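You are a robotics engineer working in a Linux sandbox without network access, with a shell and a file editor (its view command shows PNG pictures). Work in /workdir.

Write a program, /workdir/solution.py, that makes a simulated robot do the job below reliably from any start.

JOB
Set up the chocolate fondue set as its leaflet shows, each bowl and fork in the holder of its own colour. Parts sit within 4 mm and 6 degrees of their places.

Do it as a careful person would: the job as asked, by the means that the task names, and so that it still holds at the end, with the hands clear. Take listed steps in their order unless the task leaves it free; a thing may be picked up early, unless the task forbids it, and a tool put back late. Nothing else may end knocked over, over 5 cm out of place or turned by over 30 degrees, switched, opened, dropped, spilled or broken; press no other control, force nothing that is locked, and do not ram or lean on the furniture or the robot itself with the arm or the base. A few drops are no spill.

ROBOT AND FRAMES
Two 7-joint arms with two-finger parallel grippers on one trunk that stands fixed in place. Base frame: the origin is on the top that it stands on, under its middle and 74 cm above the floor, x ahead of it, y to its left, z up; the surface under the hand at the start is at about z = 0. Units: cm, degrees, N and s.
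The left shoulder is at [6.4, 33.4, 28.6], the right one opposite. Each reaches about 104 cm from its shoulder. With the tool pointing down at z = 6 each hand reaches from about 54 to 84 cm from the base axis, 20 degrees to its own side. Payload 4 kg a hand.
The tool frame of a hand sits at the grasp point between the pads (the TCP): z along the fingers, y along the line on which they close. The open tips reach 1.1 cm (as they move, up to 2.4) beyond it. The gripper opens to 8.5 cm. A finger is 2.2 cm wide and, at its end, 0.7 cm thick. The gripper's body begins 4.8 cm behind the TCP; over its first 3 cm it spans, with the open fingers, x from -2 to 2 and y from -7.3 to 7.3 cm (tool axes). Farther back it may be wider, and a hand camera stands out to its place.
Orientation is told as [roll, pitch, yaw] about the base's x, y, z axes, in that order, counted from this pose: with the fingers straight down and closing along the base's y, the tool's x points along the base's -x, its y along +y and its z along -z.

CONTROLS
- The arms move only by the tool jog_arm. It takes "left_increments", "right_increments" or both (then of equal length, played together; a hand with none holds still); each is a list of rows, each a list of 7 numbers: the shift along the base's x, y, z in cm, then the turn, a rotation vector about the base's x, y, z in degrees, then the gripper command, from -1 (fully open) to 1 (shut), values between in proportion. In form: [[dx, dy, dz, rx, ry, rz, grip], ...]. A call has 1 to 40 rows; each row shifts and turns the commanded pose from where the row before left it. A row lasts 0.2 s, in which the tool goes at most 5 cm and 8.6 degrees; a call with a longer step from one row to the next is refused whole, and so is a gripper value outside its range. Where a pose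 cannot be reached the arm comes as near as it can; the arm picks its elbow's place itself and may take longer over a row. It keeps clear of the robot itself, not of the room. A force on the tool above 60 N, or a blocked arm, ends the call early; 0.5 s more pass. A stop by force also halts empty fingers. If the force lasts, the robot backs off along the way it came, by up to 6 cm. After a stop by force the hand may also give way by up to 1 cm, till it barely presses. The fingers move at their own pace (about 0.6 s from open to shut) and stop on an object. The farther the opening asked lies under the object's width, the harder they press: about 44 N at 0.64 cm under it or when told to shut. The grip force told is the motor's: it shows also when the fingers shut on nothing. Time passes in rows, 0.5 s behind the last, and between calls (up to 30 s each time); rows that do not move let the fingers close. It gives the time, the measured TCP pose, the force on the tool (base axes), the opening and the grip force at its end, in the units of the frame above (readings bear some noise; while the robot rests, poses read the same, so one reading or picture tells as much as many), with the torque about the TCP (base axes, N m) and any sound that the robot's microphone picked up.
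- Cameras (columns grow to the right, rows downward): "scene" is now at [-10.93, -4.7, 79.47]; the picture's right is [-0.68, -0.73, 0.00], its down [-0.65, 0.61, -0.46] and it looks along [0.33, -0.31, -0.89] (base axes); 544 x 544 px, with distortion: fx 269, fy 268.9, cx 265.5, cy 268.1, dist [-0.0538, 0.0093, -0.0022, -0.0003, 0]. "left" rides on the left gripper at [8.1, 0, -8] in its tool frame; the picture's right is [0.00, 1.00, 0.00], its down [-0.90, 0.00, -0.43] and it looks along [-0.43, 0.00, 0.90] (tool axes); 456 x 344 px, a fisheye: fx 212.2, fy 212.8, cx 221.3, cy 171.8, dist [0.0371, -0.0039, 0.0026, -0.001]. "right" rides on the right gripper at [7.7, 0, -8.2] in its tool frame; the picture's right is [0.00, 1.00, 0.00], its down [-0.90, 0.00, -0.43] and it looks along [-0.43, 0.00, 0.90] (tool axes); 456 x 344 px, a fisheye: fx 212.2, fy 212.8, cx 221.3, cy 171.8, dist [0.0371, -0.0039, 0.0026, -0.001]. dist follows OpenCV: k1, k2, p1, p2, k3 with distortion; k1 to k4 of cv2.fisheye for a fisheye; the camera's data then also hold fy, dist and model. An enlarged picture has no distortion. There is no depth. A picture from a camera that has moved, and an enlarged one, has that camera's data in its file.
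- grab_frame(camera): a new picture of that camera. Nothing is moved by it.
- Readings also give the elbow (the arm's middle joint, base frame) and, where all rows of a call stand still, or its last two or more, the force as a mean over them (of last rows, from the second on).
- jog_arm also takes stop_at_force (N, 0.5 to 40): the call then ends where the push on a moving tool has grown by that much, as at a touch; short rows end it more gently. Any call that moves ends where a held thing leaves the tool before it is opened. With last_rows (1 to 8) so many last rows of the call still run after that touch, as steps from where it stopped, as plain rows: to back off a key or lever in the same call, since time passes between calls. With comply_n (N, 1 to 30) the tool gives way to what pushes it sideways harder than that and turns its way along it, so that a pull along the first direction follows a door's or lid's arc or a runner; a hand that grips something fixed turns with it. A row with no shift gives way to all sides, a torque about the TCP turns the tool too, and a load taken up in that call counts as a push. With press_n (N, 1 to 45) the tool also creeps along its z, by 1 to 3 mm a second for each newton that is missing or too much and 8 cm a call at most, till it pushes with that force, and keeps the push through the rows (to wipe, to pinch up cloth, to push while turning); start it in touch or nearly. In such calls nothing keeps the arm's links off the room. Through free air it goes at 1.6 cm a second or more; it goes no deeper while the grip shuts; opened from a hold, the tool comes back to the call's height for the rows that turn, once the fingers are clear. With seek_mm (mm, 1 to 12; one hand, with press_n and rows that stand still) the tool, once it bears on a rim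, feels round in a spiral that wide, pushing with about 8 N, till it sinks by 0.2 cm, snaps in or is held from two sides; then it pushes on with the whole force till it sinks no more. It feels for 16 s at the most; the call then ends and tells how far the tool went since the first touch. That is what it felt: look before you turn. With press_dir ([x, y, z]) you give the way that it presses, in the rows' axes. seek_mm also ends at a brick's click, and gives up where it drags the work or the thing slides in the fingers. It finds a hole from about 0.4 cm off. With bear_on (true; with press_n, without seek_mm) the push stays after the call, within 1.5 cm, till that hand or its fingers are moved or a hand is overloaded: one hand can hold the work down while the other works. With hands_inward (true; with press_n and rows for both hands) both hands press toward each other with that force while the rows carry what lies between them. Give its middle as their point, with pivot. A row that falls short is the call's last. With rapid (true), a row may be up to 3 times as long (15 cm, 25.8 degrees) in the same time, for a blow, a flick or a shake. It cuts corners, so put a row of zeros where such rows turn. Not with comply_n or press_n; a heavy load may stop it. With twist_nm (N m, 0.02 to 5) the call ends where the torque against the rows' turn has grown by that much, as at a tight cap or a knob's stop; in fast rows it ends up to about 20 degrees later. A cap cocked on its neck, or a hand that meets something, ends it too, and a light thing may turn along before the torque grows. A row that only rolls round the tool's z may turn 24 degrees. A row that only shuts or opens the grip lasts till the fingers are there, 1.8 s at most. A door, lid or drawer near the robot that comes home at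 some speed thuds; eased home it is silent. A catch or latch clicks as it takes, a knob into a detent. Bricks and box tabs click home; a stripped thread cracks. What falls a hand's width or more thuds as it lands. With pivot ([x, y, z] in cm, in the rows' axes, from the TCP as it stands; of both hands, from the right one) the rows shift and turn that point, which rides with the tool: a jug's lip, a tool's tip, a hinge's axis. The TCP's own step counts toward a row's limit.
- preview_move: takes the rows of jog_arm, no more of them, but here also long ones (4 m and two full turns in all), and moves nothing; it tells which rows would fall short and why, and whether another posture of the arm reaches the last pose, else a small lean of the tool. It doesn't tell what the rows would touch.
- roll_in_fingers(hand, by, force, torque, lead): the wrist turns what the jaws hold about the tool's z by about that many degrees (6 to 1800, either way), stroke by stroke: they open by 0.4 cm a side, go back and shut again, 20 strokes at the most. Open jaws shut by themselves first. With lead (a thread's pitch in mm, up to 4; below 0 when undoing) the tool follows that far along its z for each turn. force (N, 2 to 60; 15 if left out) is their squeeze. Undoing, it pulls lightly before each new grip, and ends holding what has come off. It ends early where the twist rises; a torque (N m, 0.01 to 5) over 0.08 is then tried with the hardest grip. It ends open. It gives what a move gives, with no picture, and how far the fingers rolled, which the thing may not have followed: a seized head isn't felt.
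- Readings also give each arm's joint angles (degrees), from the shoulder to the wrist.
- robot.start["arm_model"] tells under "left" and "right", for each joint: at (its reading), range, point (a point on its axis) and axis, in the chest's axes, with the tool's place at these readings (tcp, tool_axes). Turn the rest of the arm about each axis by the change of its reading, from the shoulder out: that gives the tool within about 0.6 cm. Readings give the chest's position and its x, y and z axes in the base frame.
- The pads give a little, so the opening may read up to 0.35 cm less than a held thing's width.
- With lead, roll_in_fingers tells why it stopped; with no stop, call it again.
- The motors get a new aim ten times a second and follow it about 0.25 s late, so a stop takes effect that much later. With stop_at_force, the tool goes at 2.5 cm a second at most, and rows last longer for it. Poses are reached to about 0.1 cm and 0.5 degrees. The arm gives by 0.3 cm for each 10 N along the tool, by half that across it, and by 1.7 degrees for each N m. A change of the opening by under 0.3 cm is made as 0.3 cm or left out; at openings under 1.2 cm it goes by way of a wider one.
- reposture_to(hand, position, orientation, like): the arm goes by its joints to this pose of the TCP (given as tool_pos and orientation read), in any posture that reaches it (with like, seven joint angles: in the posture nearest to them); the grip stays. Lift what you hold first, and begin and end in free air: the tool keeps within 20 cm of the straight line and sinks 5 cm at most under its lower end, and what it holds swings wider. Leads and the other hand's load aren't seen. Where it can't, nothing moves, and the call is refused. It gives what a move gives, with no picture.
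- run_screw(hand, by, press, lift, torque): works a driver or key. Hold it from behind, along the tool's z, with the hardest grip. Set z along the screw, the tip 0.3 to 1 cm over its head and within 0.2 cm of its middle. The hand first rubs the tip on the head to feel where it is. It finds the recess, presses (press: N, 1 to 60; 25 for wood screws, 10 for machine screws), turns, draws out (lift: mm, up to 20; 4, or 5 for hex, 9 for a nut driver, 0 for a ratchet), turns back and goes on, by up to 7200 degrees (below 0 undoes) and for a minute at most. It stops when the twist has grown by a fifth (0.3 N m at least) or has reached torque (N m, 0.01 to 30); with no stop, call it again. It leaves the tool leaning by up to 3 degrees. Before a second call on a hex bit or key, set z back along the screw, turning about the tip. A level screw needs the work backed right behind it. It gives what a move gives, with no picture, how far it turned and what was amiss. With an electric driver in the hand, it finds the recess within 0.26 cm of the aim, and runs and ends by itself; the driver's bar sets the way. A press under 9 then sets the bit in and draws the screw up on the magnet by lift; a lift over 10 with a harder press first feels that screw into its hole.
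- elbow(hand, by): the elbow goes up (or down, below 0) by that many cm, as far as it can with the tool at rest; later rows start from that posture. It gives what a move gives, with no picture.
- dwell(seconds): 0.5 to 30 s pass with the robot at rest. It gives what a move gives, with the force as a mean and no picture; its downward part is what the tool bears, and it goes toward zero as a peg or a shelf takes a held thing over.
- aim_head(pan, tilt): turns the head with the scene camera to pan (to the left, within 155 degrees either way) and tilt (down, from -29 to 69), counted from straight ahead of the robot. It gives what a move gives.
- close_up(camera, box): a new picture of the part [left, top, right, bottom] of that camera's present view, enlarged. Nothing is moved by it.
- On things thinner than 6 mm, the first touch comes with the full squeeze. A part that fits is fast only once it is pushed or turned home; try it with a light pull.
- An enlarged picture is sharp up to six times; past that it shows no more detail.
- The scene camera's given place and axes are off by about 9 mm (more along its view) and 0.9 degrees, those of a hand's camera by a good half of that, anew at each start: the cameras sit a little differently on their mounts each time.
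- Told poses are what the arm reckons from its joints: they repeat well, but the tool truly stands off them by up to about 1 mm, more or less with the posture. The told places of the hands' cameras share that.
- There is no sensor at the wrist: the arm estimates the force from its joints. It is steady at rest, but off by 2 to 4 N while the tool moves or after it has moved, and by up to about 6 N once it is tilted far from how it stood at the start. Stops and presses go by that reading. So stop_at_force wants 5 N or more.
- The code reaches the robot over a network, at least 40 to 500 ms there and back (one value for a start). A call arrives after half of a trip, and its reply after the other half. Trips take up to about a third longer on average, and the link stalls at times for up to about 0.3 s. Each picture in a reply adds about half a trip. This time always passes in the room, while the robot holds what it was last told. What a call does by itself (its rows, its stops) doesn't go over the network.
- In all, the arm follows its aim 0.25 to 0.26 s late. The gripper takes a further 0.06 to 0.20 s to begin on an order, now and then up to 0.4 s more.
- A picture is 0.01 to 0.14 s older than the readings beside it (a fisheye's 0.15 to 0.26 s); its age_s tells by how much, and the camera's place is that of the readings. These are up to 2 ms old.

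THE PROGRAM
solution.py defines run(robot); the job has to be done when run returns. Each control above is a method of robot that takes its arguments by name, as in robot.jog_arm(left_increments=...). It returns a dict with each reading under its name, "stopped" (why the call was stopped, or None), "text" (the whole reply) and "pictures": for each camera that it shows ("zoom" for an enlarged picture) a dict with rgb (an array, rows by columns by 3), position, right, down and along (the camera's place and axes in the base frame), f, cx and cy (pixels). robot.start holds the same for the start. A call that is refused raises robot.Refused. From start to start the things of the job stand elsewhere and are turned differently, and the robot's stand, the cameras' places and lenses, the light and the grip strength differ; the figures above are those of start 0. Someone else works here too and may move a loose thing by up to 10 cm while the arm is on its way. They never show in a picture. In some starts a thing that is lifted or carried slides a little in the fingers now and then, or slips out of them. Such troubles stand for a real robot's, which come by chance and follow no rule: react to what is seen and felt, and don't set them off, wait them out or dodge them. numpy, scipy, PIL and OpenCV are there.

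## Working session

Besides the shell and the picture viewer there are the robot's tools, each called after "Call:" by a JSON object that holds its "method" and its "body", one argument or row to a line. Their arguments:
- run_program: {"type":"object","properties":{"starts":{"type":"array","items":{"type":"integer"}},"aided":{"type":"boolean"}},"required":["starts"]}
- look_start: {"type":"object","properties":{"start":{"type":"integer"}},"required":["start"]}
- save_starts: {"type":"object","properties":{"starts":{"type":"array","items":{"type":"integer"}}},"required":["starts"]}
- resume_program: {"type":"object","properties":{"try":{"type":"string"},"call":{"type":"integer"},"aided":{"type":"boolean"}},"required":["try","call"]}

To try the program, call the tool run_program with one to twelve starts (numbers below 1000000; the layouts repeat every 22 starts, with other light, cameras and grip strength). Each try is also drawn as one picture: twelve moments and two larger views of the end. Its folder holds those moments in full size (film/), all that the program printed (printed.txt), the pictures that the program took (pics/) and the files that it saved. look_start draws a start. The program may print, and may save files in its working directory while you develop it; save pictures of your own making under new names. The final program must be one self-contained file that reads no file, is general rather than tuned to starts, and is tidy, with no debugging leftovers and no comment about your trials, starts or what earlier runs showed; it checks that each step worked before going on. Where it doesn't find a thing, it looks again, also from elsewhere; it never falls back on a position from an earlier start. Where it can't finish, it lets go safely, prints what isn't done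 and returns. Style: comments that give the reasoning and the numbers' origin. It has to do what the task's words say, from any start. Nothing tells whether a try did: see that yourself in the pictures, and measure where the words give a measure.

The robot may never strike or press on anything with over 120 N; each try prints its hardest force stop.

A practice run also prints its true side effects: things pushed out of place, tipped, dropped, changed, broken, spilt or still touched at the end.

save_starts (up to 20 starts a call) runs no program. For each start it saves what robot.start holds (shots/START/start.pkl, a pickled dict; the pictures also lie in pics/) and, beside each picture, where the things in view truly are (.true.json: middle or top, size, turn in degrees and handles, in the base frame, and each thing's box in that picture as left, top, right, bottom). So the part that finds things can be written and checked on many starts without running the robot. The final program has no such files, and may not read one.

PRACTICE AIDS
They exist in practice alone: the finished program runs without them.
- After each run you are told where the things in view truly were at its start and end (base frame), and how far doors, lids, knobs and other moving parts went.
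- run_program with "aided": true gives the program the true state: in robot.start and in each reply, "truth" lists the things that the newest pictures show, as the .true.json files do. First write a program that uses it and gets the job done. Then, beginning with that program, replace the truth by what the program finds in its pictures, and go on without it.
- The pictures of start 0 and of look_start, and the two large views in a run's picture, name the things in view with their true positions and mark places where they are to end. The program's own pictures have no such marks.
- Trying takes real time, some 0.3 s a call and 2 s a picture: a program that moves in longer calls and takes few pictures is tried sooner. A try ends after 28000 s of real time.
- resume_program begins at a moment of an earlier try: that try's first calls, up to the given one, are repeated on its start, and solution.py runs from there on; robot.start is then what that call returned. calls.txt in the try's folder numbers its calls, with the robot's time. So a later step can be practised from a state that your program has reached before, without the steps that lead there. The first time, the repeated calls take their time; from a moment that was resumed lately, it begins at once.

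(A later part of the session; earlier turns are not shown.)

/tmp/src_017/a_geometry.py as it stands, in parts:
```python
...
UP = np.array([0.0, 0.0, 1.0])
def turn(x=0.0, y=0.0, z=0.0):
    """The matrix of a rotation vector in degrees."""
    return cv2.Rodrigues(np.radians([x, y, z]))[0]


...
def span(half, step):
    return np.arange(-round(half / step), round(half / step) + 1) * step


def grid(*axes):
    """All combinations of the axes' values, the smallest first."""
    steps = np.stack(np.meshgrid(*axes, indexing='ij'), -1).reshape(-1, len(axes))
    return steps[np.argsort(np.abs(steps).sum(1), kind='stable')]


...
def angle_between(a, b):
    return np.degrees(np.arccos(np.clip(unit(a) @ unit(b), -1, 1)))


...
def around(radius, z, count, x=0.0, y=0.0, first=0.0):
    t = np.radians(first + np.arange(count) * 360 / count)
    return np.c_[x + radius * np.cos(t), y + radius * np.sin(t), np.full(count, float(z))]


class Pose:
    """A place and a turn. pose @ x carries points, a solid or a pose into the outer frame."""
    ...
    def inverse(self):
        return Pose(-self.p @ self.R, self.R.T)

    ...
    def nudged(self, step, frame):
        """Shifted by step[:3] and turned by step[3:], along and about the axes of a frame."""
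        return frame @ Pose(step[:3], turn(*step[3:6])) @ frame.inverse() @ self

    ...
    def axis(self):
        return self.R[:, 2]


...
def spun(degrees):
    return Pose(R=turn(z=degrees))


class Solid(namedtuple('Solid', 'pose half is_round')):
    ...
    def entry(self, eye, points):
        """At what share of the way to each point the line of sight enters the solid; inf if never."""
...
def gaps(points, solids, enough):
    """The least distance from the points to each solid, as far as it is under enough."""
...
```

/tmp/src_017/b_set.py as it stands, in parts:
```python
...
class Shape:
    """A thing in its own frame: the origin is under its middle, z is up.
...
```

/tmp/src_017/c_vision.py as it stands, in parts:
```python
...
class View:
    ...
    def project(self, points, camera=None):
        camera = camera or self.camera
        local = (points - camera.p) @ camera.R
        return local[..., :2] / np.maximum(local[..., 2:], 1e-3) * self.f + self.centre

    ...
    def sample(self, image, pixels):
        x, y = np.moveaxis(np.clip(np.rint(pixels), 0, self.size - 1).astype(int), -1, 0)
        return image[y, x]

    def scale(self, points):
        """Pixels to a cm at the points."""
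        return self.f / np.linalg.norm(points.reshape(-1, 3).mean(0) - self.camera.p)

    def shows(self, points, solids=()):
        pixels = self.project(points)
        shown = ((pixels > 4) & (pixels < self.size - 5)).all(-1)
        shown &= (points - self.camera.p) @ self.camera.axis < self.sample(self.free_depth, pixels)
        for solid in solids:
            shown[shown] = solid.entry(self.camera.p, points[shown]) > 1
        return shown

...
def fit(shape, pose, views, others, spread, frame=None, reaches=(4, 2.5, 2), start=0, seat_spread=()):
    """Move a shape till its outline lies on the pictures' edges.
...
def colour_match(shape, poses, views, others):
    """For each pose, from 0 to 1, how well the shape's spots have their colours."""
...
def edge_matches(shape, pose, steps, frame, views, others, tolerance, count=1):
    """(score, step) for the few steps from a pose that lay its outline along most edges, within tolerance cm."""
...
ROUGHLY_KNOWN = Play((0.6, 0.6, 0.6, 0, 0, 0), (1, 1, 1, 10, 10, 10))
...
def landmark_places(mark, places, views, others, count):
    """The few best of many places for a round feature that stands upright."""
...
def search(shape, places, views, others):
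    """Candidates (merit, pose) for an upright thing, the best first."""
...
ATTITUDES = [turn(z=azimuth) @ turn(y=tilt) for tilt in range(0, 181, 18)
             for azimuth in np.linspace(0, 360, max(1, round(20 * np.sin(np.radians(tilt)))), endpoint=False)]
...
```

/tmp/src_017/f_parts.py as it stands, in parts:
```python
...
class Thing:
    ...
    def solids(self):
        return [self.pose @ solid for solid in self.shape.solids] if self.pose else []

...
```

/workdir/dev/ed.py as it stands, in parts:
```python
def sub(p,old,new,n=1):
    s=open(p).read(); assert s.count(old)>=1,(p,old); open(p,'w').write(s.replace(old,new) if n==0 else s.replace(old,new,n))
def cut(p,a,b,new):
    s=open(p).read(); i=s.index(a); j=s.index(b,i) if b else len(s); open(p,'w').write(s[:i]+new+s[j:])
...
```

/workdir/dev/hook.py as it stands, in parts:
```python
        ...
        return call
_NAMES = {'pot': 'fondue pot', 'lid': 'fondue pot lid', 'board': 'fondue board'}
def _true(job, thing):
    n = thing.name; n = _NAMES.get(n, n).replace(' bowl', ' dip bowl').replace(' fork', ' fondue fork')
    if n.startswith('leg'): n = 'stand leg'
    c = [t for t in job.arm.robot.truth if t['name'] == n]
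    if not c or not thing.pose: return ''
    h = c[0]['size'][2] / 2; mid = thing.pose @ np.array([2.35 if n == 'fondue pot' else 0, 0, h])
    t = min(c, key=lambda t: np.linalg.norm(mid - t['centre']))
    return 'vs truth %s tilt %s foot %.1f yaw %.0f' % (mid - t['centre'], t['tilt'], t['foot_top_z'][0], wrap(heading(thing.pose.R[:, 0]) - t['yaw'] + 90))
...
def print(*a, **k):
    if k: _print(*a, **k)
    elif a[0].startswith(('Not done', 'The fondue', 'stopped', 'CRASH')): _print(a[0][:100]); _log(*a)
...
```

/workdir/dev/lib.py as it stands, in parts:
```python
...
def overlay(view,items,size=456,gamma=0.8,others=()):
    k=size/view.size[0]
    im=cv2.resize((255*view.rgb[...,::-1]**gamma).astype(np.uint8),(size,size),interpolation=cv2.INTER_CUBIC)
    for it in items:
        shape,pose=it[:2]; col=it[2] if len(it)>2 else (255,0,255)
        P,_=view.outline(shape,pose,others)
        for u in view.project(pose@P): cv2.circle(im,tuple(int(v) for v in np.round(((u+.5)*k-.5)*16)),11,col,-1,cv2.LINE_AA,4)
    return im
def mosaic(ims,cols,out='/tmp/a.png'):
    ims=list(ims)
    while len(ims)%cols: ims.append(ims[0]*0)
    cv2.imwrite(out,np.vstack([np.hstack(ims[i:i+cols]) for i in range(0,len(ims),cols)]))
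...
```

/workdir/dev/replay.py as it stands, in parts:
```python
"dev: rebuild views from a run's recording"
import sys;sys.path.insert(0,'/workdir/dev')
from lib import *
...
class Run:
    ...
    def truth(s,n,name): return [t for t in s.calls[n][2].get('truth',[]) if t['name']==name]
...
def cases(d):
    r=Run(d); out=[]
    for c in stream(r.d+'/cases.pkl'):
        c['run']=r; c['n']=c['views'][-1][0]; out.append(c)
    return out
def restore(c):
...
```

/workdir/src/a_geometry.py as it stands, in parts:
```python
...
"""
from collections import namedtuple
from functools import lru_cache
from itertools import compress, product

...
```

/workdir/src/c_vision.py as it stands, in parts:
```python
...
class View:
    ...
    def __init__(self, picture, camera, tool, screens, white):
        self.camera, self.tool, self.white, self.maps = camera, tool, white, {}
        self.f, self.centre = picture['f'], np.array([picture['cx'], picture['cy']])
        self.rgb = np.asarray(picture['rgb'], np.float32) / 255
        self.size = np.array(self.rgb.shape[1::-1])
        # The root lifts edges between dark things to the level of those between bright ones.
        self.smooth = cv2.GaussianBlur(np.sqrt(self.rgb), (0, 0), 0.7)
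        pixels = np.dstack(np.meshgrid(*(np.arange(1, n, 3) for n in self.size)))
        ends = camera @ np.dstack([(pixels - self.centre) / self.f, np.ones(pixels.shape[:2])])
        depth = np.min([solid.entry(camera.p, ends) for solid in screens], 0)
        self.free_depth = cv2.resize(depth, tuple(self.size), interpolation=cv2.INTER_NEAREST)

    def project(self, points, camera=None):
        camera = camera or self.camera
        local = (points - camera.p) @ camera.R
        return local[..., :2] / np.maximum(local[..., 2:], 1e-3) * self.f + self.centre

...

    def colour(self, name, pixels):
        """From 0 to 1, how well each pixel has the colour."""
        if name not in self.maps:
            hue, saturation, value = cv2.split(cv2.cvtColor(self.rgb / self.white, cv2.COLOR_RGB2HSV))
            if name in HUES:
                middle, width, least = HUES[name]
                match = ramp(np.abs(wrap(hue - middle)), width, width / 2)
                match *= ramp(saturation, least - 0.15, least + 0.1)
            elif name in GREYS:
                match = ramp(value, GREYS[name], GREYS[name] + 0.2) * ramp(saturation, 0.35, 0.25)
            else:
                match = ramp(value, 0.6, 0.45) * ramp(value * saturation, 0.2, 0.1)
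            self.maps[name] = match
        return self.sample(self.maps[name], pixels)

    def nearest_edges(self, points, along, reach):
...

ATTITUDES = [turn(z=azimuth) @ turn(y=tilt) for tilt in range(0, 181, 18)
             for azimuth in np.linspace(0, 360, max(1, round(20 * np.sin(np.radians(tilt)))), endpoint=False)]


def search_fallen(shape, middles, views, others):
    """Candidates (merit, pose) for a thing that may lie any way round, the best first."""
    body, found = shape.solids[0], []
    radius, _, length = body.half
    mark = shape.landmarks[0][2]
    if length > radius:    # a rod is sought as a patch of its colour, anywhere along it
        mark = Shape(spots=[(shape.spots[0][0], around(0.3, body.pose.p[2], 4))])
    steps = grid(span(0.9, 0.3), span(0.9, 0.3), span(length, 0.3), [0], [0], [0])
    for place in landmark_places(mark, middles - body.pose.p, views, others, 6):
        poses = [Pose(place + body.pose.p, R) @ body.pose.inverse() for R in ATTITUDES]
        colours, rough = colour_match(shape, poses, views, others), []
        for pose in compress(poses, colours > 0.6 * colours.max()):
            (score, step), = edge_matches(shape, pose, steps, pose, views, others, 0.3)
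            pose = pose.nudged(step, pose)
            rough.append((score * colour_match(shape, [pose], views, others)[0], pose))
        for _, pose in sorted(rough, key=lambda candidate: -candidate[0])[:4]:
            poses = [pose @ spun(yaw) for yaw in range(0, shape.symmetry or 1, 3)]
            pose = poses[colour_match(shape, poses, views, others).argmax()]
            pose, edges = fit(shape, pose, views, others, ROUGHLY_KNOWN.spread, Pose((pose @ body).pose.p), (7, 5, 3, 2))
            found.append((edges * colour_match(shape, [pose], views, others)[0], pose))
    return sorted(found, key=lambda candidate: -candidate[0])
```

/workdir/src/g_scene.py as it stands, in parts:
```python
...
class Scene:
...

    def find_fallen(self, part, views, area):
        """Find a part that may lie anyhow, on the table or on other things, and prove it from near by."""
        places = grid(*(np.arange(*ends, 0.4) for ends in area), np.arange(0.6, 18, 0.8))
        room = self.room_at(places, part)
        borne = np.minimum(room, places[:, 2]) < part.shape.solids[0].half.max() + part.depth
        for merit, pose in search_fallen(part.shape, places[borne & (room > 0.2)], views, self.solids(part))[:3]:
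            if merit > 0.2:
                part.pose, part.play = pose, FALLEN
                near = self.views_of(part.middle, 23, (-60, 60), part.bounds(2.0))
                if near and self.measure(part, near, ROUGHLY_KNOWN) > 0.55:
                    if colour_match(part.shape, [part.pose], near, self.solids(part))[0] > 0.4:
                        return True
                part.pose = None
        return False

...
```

View /workdir/runs/017_start10/film.png

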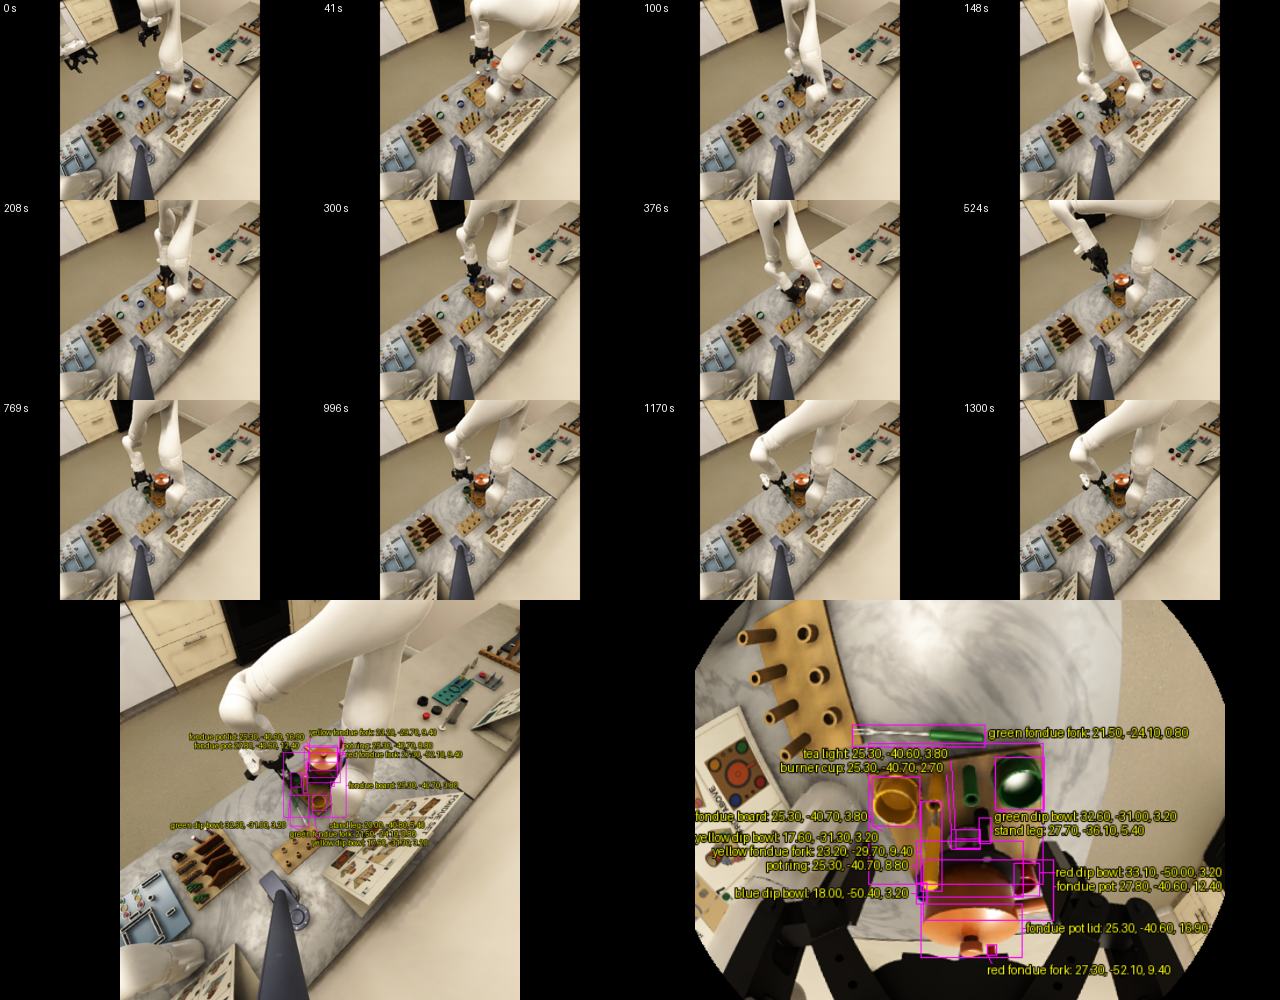

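```bash
cd /workdir; for d in runs/01[0-4]* runs/017*; do [ -f $d/log.txt ] && python3 - $d <<'E'
import sys,re,numpy as np
d=sys.argv[1]; name=None; out=[]; first=True
for l in open(d+'/log.txt'):
    if l.startswith('=='): name=' '.join(l.split()[1:3]); first=True
    m=re.search(r'load ([\d.]+) held \[.*?\] \[(.*?)\] slid \[(.*?)\]',l)
    if m and first:
        first=False
        r=np.array(m[2].split(),float); s=np.array(m[3].split(),float)
        if np.abs(r).max()>2.5 or np.abs(s).max()>0.3: out.append('%s r%s s%s'%(name,r.round(0),s.round(1)))
    if 'left the tool' in l and ' jog ' in l: out.append('DROP %s %s'%(name,re.search(r'jog (\d+) rows.*?\[(.*?)\].*row (\d+)',l).groups()))
print(d[5:],'; '.join(out))
E
done
```

```text
010_start1 burner cup r[ 0.  3. -0.] s[ 0.  -0.   0.2]; leg 1 r[  1. -11.  -0.] s[-0.6 -0.   1.1]; leg 2 r[  1. -11.  -0.] s[-0.5 -0.   1.1]
011_start1 red bowl r[ 2. -1.  5.] s[ 0.  -0.  -0.1]; yellow bowl r[-0.  0.  1.] s[-0.   0.  -0.3]; blue fork r[-0.  4.  0.] s[ 0.5  0.  -0. ]; DROP red fork ('23', ' 36.26 -15.11  24.16', '9')
013_start0 
013_start2 
013_start3 
013_start4 
013_start5 
013_start6 
014_start0 leg 1 r[-0.  3.  0.] s[ 0.2  0.  -0. ]; blue bowl r[ 0. -1. -4.] s[-0.1 -0.1 -0.2]; yellow bowl r[ 1. -2.  5.] s[-0.1  0.1  0. ]; blue fork r[-0.  6.  0.] s[0.8 0.  0.2]
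014_start2 leg 1 r[0. 5. 0.] s[ 0.2 -0.   0.1]; blue bowl r[-1. -0. -3.] s[ 0.  -0.   0.1]; yellow bowl r[-3. -1. -4.] s[-0.1  0.  -0. ]; green bowl r[ 0. -0.  3.] s[ 0.  -0.   0.1]
014_start3 burner cup r[-3. -0. -4.] s[-0.1  0.  -0.1]; yellow bowl r[-3. -2. -5.] s[-0.2  0.1 -0.2]; red fork r[ 0. -6.  0.] s[-1.2  0.   0.5]
014_start4 leg 2 r[ 0.  3. -0.] s[ 0.1  0.  -0.1]; blue bowl r[ 0. -1. -3.] s[-0.1 -0.  -0.1]; red bowl r[ 1. -1.  3.] s[-0.1  0.  -0. ]; yellow bowl r[ 0. -2.  3.] s[-0.1  0.1 -0.2]
014_start5 tea light r[-1. -0. -3.] s[ 0.  -0.   0.1]; blue bowl r[ 2. -2.  3.] s[-0.2 -0.1 -0.1]; red bowl r[ 0. -0.  4.] s[-0. -0. -0.]; yellow fork r[-0. -2.  0.] s[-0.2  0.  -0.4]; green fork r[ 0.  7. -0.] s[ 1.3 -0.1  0.3]
014_start6 red bowl r[-1. -1. -5.] s[-0.1 -0.   0.1]; yellow bowl r[-4. -1. -3.] s[-0.1  0.1 -0.1]; green bowl r[ 1. -0.  6.] s[-0. -0.  0.]; DROP blue fork ('40', ' 20.51 -21.99  36.14', '15'); green fork r[ 0.  4. -0.] s[0.4 0.  0.4]
017_start10 leg 1 r[ 0.  3. -0.] s[ 0.2 -0.1 -0.2]; leg 2 r[ 0.  3. -0.] s[ 0.3 -0.  -0. ]; pot #233 r[ 0. -5. -2.] s[-0.4 -0.   0.3]; DROP green fork ('10', ' 18.04 -18.6   24.56', '9')
017_start11 DROP red fork ('19', ' 27.59 -23.39  31.45', '19')
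017_start12 
017_start7 
017_start8 
017_start9 
```

```bash
cd /workdir; cat dev/ed.py; cat > /tmp/lst.py <<'E'
import sys;sys.path.insert(0,'/workdir/dev')
from replay import *
NAMES={'pot':'fondue pot','lid':'fondue pot lid'}
def tname(n):
    n=NAMES.get(n,n).replace(' bowl',' dip bowl').replace(' fork',' fondue fork')
    return 'stand leg' if n.startswith('leg') else n
for d in sys.argv[1:]:
    for c in cases(d):
        if c['kind']!='find_fallen': continue
        T=[t for v in c['views'][-3:] for t in c['run'].truth(v[0],tname(c['name']))]
        T=list({tuple(t['centre']):t for t in T}.values())
        if c['name'].startswith('leg'): T=[t for t in T if t['tilt']>8]
        print(d[4:],c['n'],c['name'],len(c['views']),[(t['centre'],t['tilt']) for t in T])
E
python3 /tmp/lst.py 015_start2 015_start7 017_start10 017_start11 | awk '{k=$1" "$3" "$4" "$6" "$7" "$8; if(k==last) printf " %s/%s",$2,$5; else printf "\n%s",$0; last=k}'; free -m
```

```text
def sub(p,old,new,n=1):
    s=open(p).read(); assert s.count(old)>=1,(p,old); open(p,'w').write(s.replace(old,new) if n==0 else s.replace(old,new,n))
def cut(p,a,b,new):
    s=open(p).read(); i=s.index(a); j=s.index(b,i) if b else len(s); open(p,'w').write(s[:i]+new+s[j:])
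A,B,C,D,E,F,G,J=['/workdir/src/'+n+'.py' for n in 'a_geometry b_set c_vision d_hand e_arm f_parts g_scene h_job'.split()]
H='/workdir/dev/hook.py'

start2 47 burner cup 3 [([32.3, -72.6, 1.1], 0)]
start2 95 tea light 3 [([21.6, -58.5, 3.0], 0)]
start2 143 leg 1 3 [([21.1, -35.1, 1.4], 90)] 179/9 197/3 215/3 239/3
start2 270 leg 2 3 [([21.1, -35.1, 1.4], 90)]
start2 318 leg 3 3 [([21.0, -35.1, 1.4], 90), ([24.2, -22.8, 1.1], 98)] 349/3 385/9 403/3 439/9
start2 489 blue bowl 3 [([20.0, -52.7, 4.0], 22)]
start2 537 red bowl 3 [([8.2, -43.4, 1.6], 0)]
start2 585 yellow bowl 3 [([0.9, -76.6, 2.7], 90)] 603/3 639/9 655/3 674/3
start2 725 green bowl 3 [([39.6, -35.5, 1.6], 0)]
start2 773 blue fork 3 [] 847/6
start2 922 red fork 3 [([33.5, -15.5, 0.6], 90)]
start2 989 red fork 3 [([33.6, -64.8, 1.8], 99)]
start2 1086 yellow fork 3 [([17.1, -23.3, -73.4], 90)] 1116/9 1137/3 1167/9 1185/3 1215/9
start2 1290 green fork 3 [([33.0, -31.4, 0.6], 90)]
start7 47 burner cup 3 [([7.8, -53.5, 1.1], 0)]
start7 95 tea light 3 [([27.4, -49.1, 4.4], 7)]
start7 143 leg 1 3 [([38.0, -26.2, 0.6], 90)]
start7 175 leg 1 3 [([3.7, -79.8, 0.6], 90)] 211/9 244/14 283/6 316/11 355/6 388/11
start7 422 leg 2 3 [([3.7, -79.8, 0.6], 90)]
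start7 470 leg 3 3 [([3.7, -79.8, 0.6], 90), ([32.6, -21.8, 0.6], 90)]
start7 508 leg 3 3 [([3.8, -79.8, 0.6], 90), ([6.5, -74.0, 0.6], 90)] 526/3
start7 574 blue bowl 3 [([23.7, -54.1, 3.2], 0)]
start7 622 red bowl 3 [([40.3, -48.1, 1.6], 0)]
start7 670 yellow bowl 3 [([39.5, -23.2, 1.6], 0)]
start7 725 green bowl 3 [([40.9, -34.5, 2.7], 90)]
start7 756 green bowl 3 [([37.6, -26.0, 2.7], 90)]
start7 787 green bowl 3 [([37.0, -26.0, 2.7], 90)] 818/3 854/9
start7 910 blue fork 3 [] 946/9 979/14 1018/6 1051/11 1090/6 1149/3 1185/9 1212/14
start7 1249 red fork 3 [([39.8, -16.1, 0.6], 90)]
start7 1297 yellow fork 3 [([-3.6, 3.5, -73.4], 90)] 1333/9 1366/14 1405/6 1438/11 1477/6 1510/11 1528/3 1564/9 1597/14
start7 1640 green fork 3 [([30.4, -22.9, 0.9], 93)] 1658/3 1676/3 1694/3
start10 369 green fork 3 [([21.5, -24.1, 0.8], 91)] 387/3 405/3 438/8 457/3 490/8 509/3 527/3 545/3
start11 330 red fork 3 [([32.8, -24.2, 1.3], 82)]               total        used        free      shared  buff/cache   available
Mem:            3984         479        2673          13        1063        3504
Swap:              0           0           0
```

```bash
cd /workdir; python3 - <<'E'
import sys; sys.path.insert(0,'dev')
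from ed import *
sub(A,"from collections import namedtuple\n","from collections import namedtuple\nfrom copy import copy\n")
cut(C,"        pixels = np.dstack(np.meshgrid(","    def project(",'''        self.free_depth = self.enlarged(self.depths(screens).min(0))

    def depths(self, solids):
        """How far ahead each solid begins, for every third pixel."""
        pixels = np.dstack(np.meshgrid(*(np.arange(1, n, 3) for n in self.size)))
        ends = self.camera @ np.dstack([(pixels - self.centre) / self.f, np.ones(pixels.shape[:2])])
        return np.array([solid.entry(self.camera.p, ends) for solid in solids])

    def enlarged(self, image):
        return cv2.resize(image, tuple(self.size), interpolation=cv2.INTER_NEAREST)

    def among(self, solids, colour):
        """A copy for a quick search: the solids block it, and the colour counts less on those that have it."""
        depths, match = self.depths(solids), self.colour_map(colour)
        labels = self.enlarged(np.where(np.isinf(depths.min(0)), len(solids), depths.argmin(0)).astype(np.uint8))
        own = np.bincount(labels.ravel(), match.ravel(), 256) / (np.bincount(labels.ravel(), minlength=256) + 1)
        own[len(solids)] = 0
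        view = copy(self)
        view.maps = {**self.maps, colour: np.maximum(match - 1.5 * cv2.dilate(own[labels], np.ones((7, 7))), 0)}
        view.free_depth = np.minimum(self.free_depth, self.enlarged(depths.min(0)))
        return view

''')
sub(C,'''    def colour(self, name, pixels):
        """From 0 to 1, how well each pixel has the colour."""''','''    def colour_map(self, name):
        """From 0 to 1, how well each pixel has the colour."""''')
sub(C,'''        return self.sample(self.maps[name], pixels)
''','''        return self.maps[name]

    def colour(self, name, pixels):
        return self.sample(self.colour_map(name), pixels)
''')
cut(C,"\nATTITUDES = ",None,'''ATTITUDES = [turn(z=azimuth) @ turn(y=tilt) for tilt in range(0, 181, 18)
             for azimuth in np.linspace(0, 360, max(1, round(20 * np.sin(np.radians(tilt)))), endpoint=False)]


def search_fallen(shape, middles, views, others):
    """Candidates (merit, pose) for a thing that may lie any way round, the best first."""
    body, colour, found = shape.solids[0], shape.spots[0][0], []
    radius, _, length = body.half
    skin = np.vstack([solid.skin(1.5) for solid in shape.solids])
    views = [view.among(others, colour) for view in views]
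    mark, slack = shape.landmarks[0][2], 0
    if length > radius:    # a rod is sought as a patch of its colour, anywhere along it
        mark, slack = Shape(spots=[(colour, around(0.3, body.pose.p[2], 4))]), length - radius
    steps = grid(*[span(0.6, 0.3)] * 3, [0], [0], [0])
    for place in landmark_places(mark, middles - body.pose.p, views, [], 5):
        middle = place + body.pose.p
        nearest = sorted(views, key=lambda view: -view.scale(middle) * view.shows(middle[None])[0])[:4]
        poses = [Pose(middle, R) @ Pose(along * UP) @ body.pose.inverse() for R in ATTITUDES for along in span(slack, 0.8)]
        poses = [pose for pose in poses if (pose @ skin)[:, 2].min() > -2]
        colours, rough = colour_match(shape, poses, nearest, []), []
        for pose in compress(poses, colours >= (0.85 if slack else 0.6) * colours.max()):
            (score, step), = edge_matches(shape, pose, steps, pose, nearest, [], 0.3)
            rough.append((score, pose.nudged(step, pose)))
        poses = [pose for _, pose in sorted(rough, key=lambda candidate: -candidate[0])[:3]]
        for pose in poses + [poses[0] @ body.pose @ Pose(R=turn(x=180)) @ body.pose.inverse()]:
            turned = [pose @ spun(yaw) for yaw in range(0, shape.symmetry or 1, 3)]
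            pose = turned[colour_match(shape, turned, nearest, []).argmax()]
            pose, edges = fit(shape, pose, nearest, [], ROUGHLY_KNOWN.spread, Pose((pose @ body).pose.p), (7, 5, 3, 2))
            # It must rest on something, and not lie within it.
            if -0.6 < min((pose @ skin)[:, 2].min(), gaps(pose @ skin, others, 2).min()) < 0.8:
                found.append((edges * colour_match(shape, [pose], nearest, [])[0], pose))
    return sorted(found, key=lambda candidate: -candidate[0])
''')
E
cat > /tmp/sf.py <<'E'
import sys;sys.path.insert(0,'/workdir/dev')
from replay import *
NAMES={'pot':'fondue pot','lid':'fondue pot lid'}
def tname(n):
    n=NAMES.get(n,n).replace(' bowl',' dip bowl').replace(' fork',' fondue fork')
    return 'stand leg' if n.startswith('leg') else n
L={'015_start2':[47,95,143,179,270,318,349,385,489,537,585,639,725,773,922,989,1086,1116,1290],'015_start7':[47,95,143,175,211,470,508,574,622,670,725,756,910,946,1249,1297,1333,1640],'017_start10':[369,405,438,457],'017_start11':[330]}
if len(sys.argv)>2: L={d:None for d in sys.argv[2:]}
for d,ns in L.items():
    for c in cases(d):
        if c['kind']!='find_fallen' or ns and c['n'] not in ns or not re.search(sys.argv[1],c['name']+' %d'%c['n']): continue
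        T=[t for v in c['views'] for t in c['run'].truth(v[0],tname(c['name']))]
        T=list({tuple(t['centre']):t for t in T}.values())
        j,t,V=restore(c); t0=time.time()
        places=grid(*(np.arange(*e,0.5) for e in c['args'][0]),np.arange(0.6,18,0.8))
        F=search_fallen(t.shape,places,V,j.solids(t)); h=max(s.pose.p[2]+s.half[2] for s in t.shape.solids)/2
        def e(p):
            if not T: return '?%s'%(p@(h*UP)).round(0)
            x=min(T,key=lambda x:np.linalg.norm(p@(h*UP)-x['centre'])); dist=np.linalg.norm(p@(h*UP)-x['centre']); dt=angle_between(p.axis,UP)-x['tilt']
            return 'ok%.1f/%.0f'%(dist,dt) if dist<1 else 'X%s'%(p@(h*UP)).round(0)
        U=[]
        for m,p in F:
            if all(np.linalg.norm(p.p-q.p)>1 for _,q in U): U.append((m,p))
        print(d[9:],c['n'],c['name'],len(V),'%.0fs'%(time.time()-t0),' '.join('%.2f %s'%(m,e(p)) for m,p in U[:3]),flush=True)
E
python3 /tmp/sf.py . | sed 's/  */ /g'
```

```text
2 47 burner cup 3 11s 0.88 ok0.2/15 0.87 ok0.1/169
2 95 tea light 3 9s 0.70 ok0.0/6 0.68 ok0.1/173
2 143 leg 1 3 10s 0.30 X[ 12. -36. 3.] 0.27 X[ 11. -37. 2.] 0.25 X[ 13. -37. 4.]
2 179 leg 1 9 19s 0.68 ok0.6/-10 0.50 ok0.8/10 0.31 X[ 7. -39. 3.]
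2 270 leg 2 3 15s 0.73 ok0.2/1 0.61 ok0.1/179 0.47 X[ 20. -26. 6.]
2 318 leg 3 3 12s 0.63 ok0.5/-10 0.59 ok0.3/-10 0.28 X[ 11. -35. 2.]
2 349 leg 3 3 10s 0.74 ok0.2/-1 0.66 ok0.4/-1 0.35 X[ 11. -78. 3.]
2 385 leg 3 9 15s 0.71 ok0.1/-1 0.64 ok0.2/-0 0.30 X[ 6. -38. 2.]
2 489 blue bowl 3 6s 0.76 ok0.1/0 0.48 X[ 20. -53. 3.] 0.45 ok0.1/127
2 537 red bowl 3 6s 0.68 ok0.2/0 0.42 X[ 8. -44. 3.] 0.37 X[ 8. -44. 3.]
2 585 yellow bowl 3 5s 0.10 X[ 21. -43. 4.] 0.08 X[ 21. -43. 6.]
2 639 yellow bowl 9 15s 0.78 X[ 1. -76. 4.] 0.54 ok0.4/10 0.31 X[ 2. -76. 4.]
2 725 green bowl 3 7s 0.72 ok0.2/0 0.54 ok0.1/169
2 773 blue fork 3 5s 0.61 ?[ 31. -48. 2.] 0.47 ?[ 36. -56. 2.] 0.27 ?[ 33. -49. 7.]
2 922 red fork 3 6s 0.61 ok0.2/1 0.52 ok0.4/6 0.41 X[ 39. -23. 0.]
2 989 red fork 3 4s 0.58 ok0.3/3 0.56 ok0.2/-2 0.49 X[ 34. -65. 3.]
2 1086 yellow fork 3 3s 0.60 X[ 2. -28. 12.] 0.55 X[ 2. -28. 12.]
2 1116 yellow fork 9 7s 
2 1290 green fork 3 4s 0.55 ok0.5/-4 0.47 X[ 33. -32. 2.] 0.36 X[ 42. -29. 0.]
7 47 burner cup 3 11s 0.85 ok0.1/11 0.79 ok0.1/169 0.75 X[ 8. -54. 3.]
7 95 tea light 3 7s 0.39 ok0.1/0 0.38 ok0.1/166 0.26 X[ 28. -49. 4.]
7 143 leg 1 3 7s 0.51 ok0.1/0 0.43 ok0.2/-1
7 175 leg 1 3 8s 0.73 ok0.1/-1 0.65 ok0.2/-4 0.34 X[ 6. -74. 1.]
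7 211 leg 1 9 10s 0.69 ok0.1/0 0.65 ok0.2/-3 0.35 X[ 6. -38. 0.]
7 470 leg 3 3 7s 0.68 ok0.2/-3 0.66 ok0.2/-9 0.53 ok0.2/7
7 508 leg 3 3 15s 0.72 ok0.2/-1 0.64 ok0.3/-0 0.54 ok0.7/-15
7 574 blue bowl 3 5s 0.66 ok0.2/2 0.15 X[ 17. -57. 3.] 0.07 ok0.5/174
7 622 red bowl 3 5s 0.74 ok0.1/3 0.45 X[ 40. -49. 3.] 0.18 X[ 33. -56. 2.]
7 670 yellow bowl 3 7s 0.69 ok0.1/1 0.58 ok0.3/171
7 725 green bowl 3 4s 0.58 ok0.1/-1 0.55 ok0.1/-0 0.22 ok0.8/72
7 756 green bowl 3 5s 0.59 ok0.0/-1 0.42 ok0.4/-5 0.27 ok1.0/85
7 910 blue fork 3 7s 0.54 ?[ 23. -59. 2.] 0.51 ?[ 22. -60. 4.] 0.44 ?[ 22. -61. 5.]
7 946 blue fork 9 12s 0.47 ?[ 23. -59. 3.] 0.46 ?[ 23. -60. 3.] 0.45 ?[ 22. -60. 5.]
7 1249 red fork 3 5s 0.58 ok0.2/2 0.46 X[ 42. -17. 5.] 0.41 X[ 42. -17. 6.]
7 1297 yellow fork 3 3s 0.16 X[25. -5. 7.] 0.05 X[29. -7. 9.] 0.03 X[29. -6. 8.]
7 1333 yellow fork 9 8s 0.36 X[30. 11. 5.] 0.27 X[30. 11. 5.] 0.06 X[23. -1. 7.]
7 1640 green fork 3 14s 0.52 ok0.2/3 0.47 X[ 31. -23. 2.] 0.43 X[ 31. -23. 2.]
10 369 green fork 3 6s 0.57 ok0.2/0 0.54 ok0.9/7 0.51 X[ 22. -24. 2.]
10 405 green fork 3 4s 0.51 ok0.2/1 0.46 ok0.7/7 0.35 X[ 31. -27. 0.]
10 438 green fork 8 7s 0.52 ok0.2/2 0.40 X[ 31. -26. 0.] 0.33 X[ 24. -23. 6.]
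10 457 green fork 3 5s 0.53 ok0.2/1 0.40 X[ 31. -26. 0.] 0.34 X[ 24. -24. 5.]
11 330 red fork 3 7s 0.62 ok0.1/1 0.29 X[ 34. -25. 6.] 0.27 X[ 34. -24. 5.]
```

```bash
cd /workdir; cat > /tmp/sv.py <<'E'
import sys;sys.path.insert(0,'/workdir/dev')
from replay import *
ims=[]
for a in sys.argv[1:]:
    d,n=a.split(':'); c=[c for c in cases(d) if c['kind']=='find_fallen' and c['n']<=int(n)][-1]
    j,t,V=restore(c)
    F=search_fallen(t.shape,grid(*(np.arange(*e,0.5) for e in c['args'][0]),np.arange(0.6,18,0.8)),V,j.solids(t))
    print(a,[(round(m,2),p.p.round(1),p.axis.round(2)) for m,p in F[:3]])
    ims+=[overlay(v,[(t.shape,F[0][1])] if F else [],420) for v in V[:3]]
mosaic(ims,3)
E
python3 /tmp/sv.py 015_start2:773 015_start7:910
```

```text
015_start2:773 [(np.float64(0.61), array([ 26.3, -41.9,   2.2]), array([ 0.57, -0.82, -0.01])), (np.float64(0.6), array([ 26.3, -41.9,   2.2]), array([ 0.57, -0.82, -0.01])), (np.float64(0.6), array([ 26.3, -41.9,   2.2]), array([ 0.57, -0.82, -0.01]))]
015_start7:910 [(np.float64(0.54), array([ 29.1, -55. ,   3.2]), array([-0.81, -0.56, -0.19])), (np.float64(0.51), array([ 27.6, -56.6,   8.6]), array([-0.7 , -0.45, -0.55])), (np.float64(0.44), array([ 28.2, -57.8,   8.9]), array([-0.74, -0.37, -0.56]))]
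```

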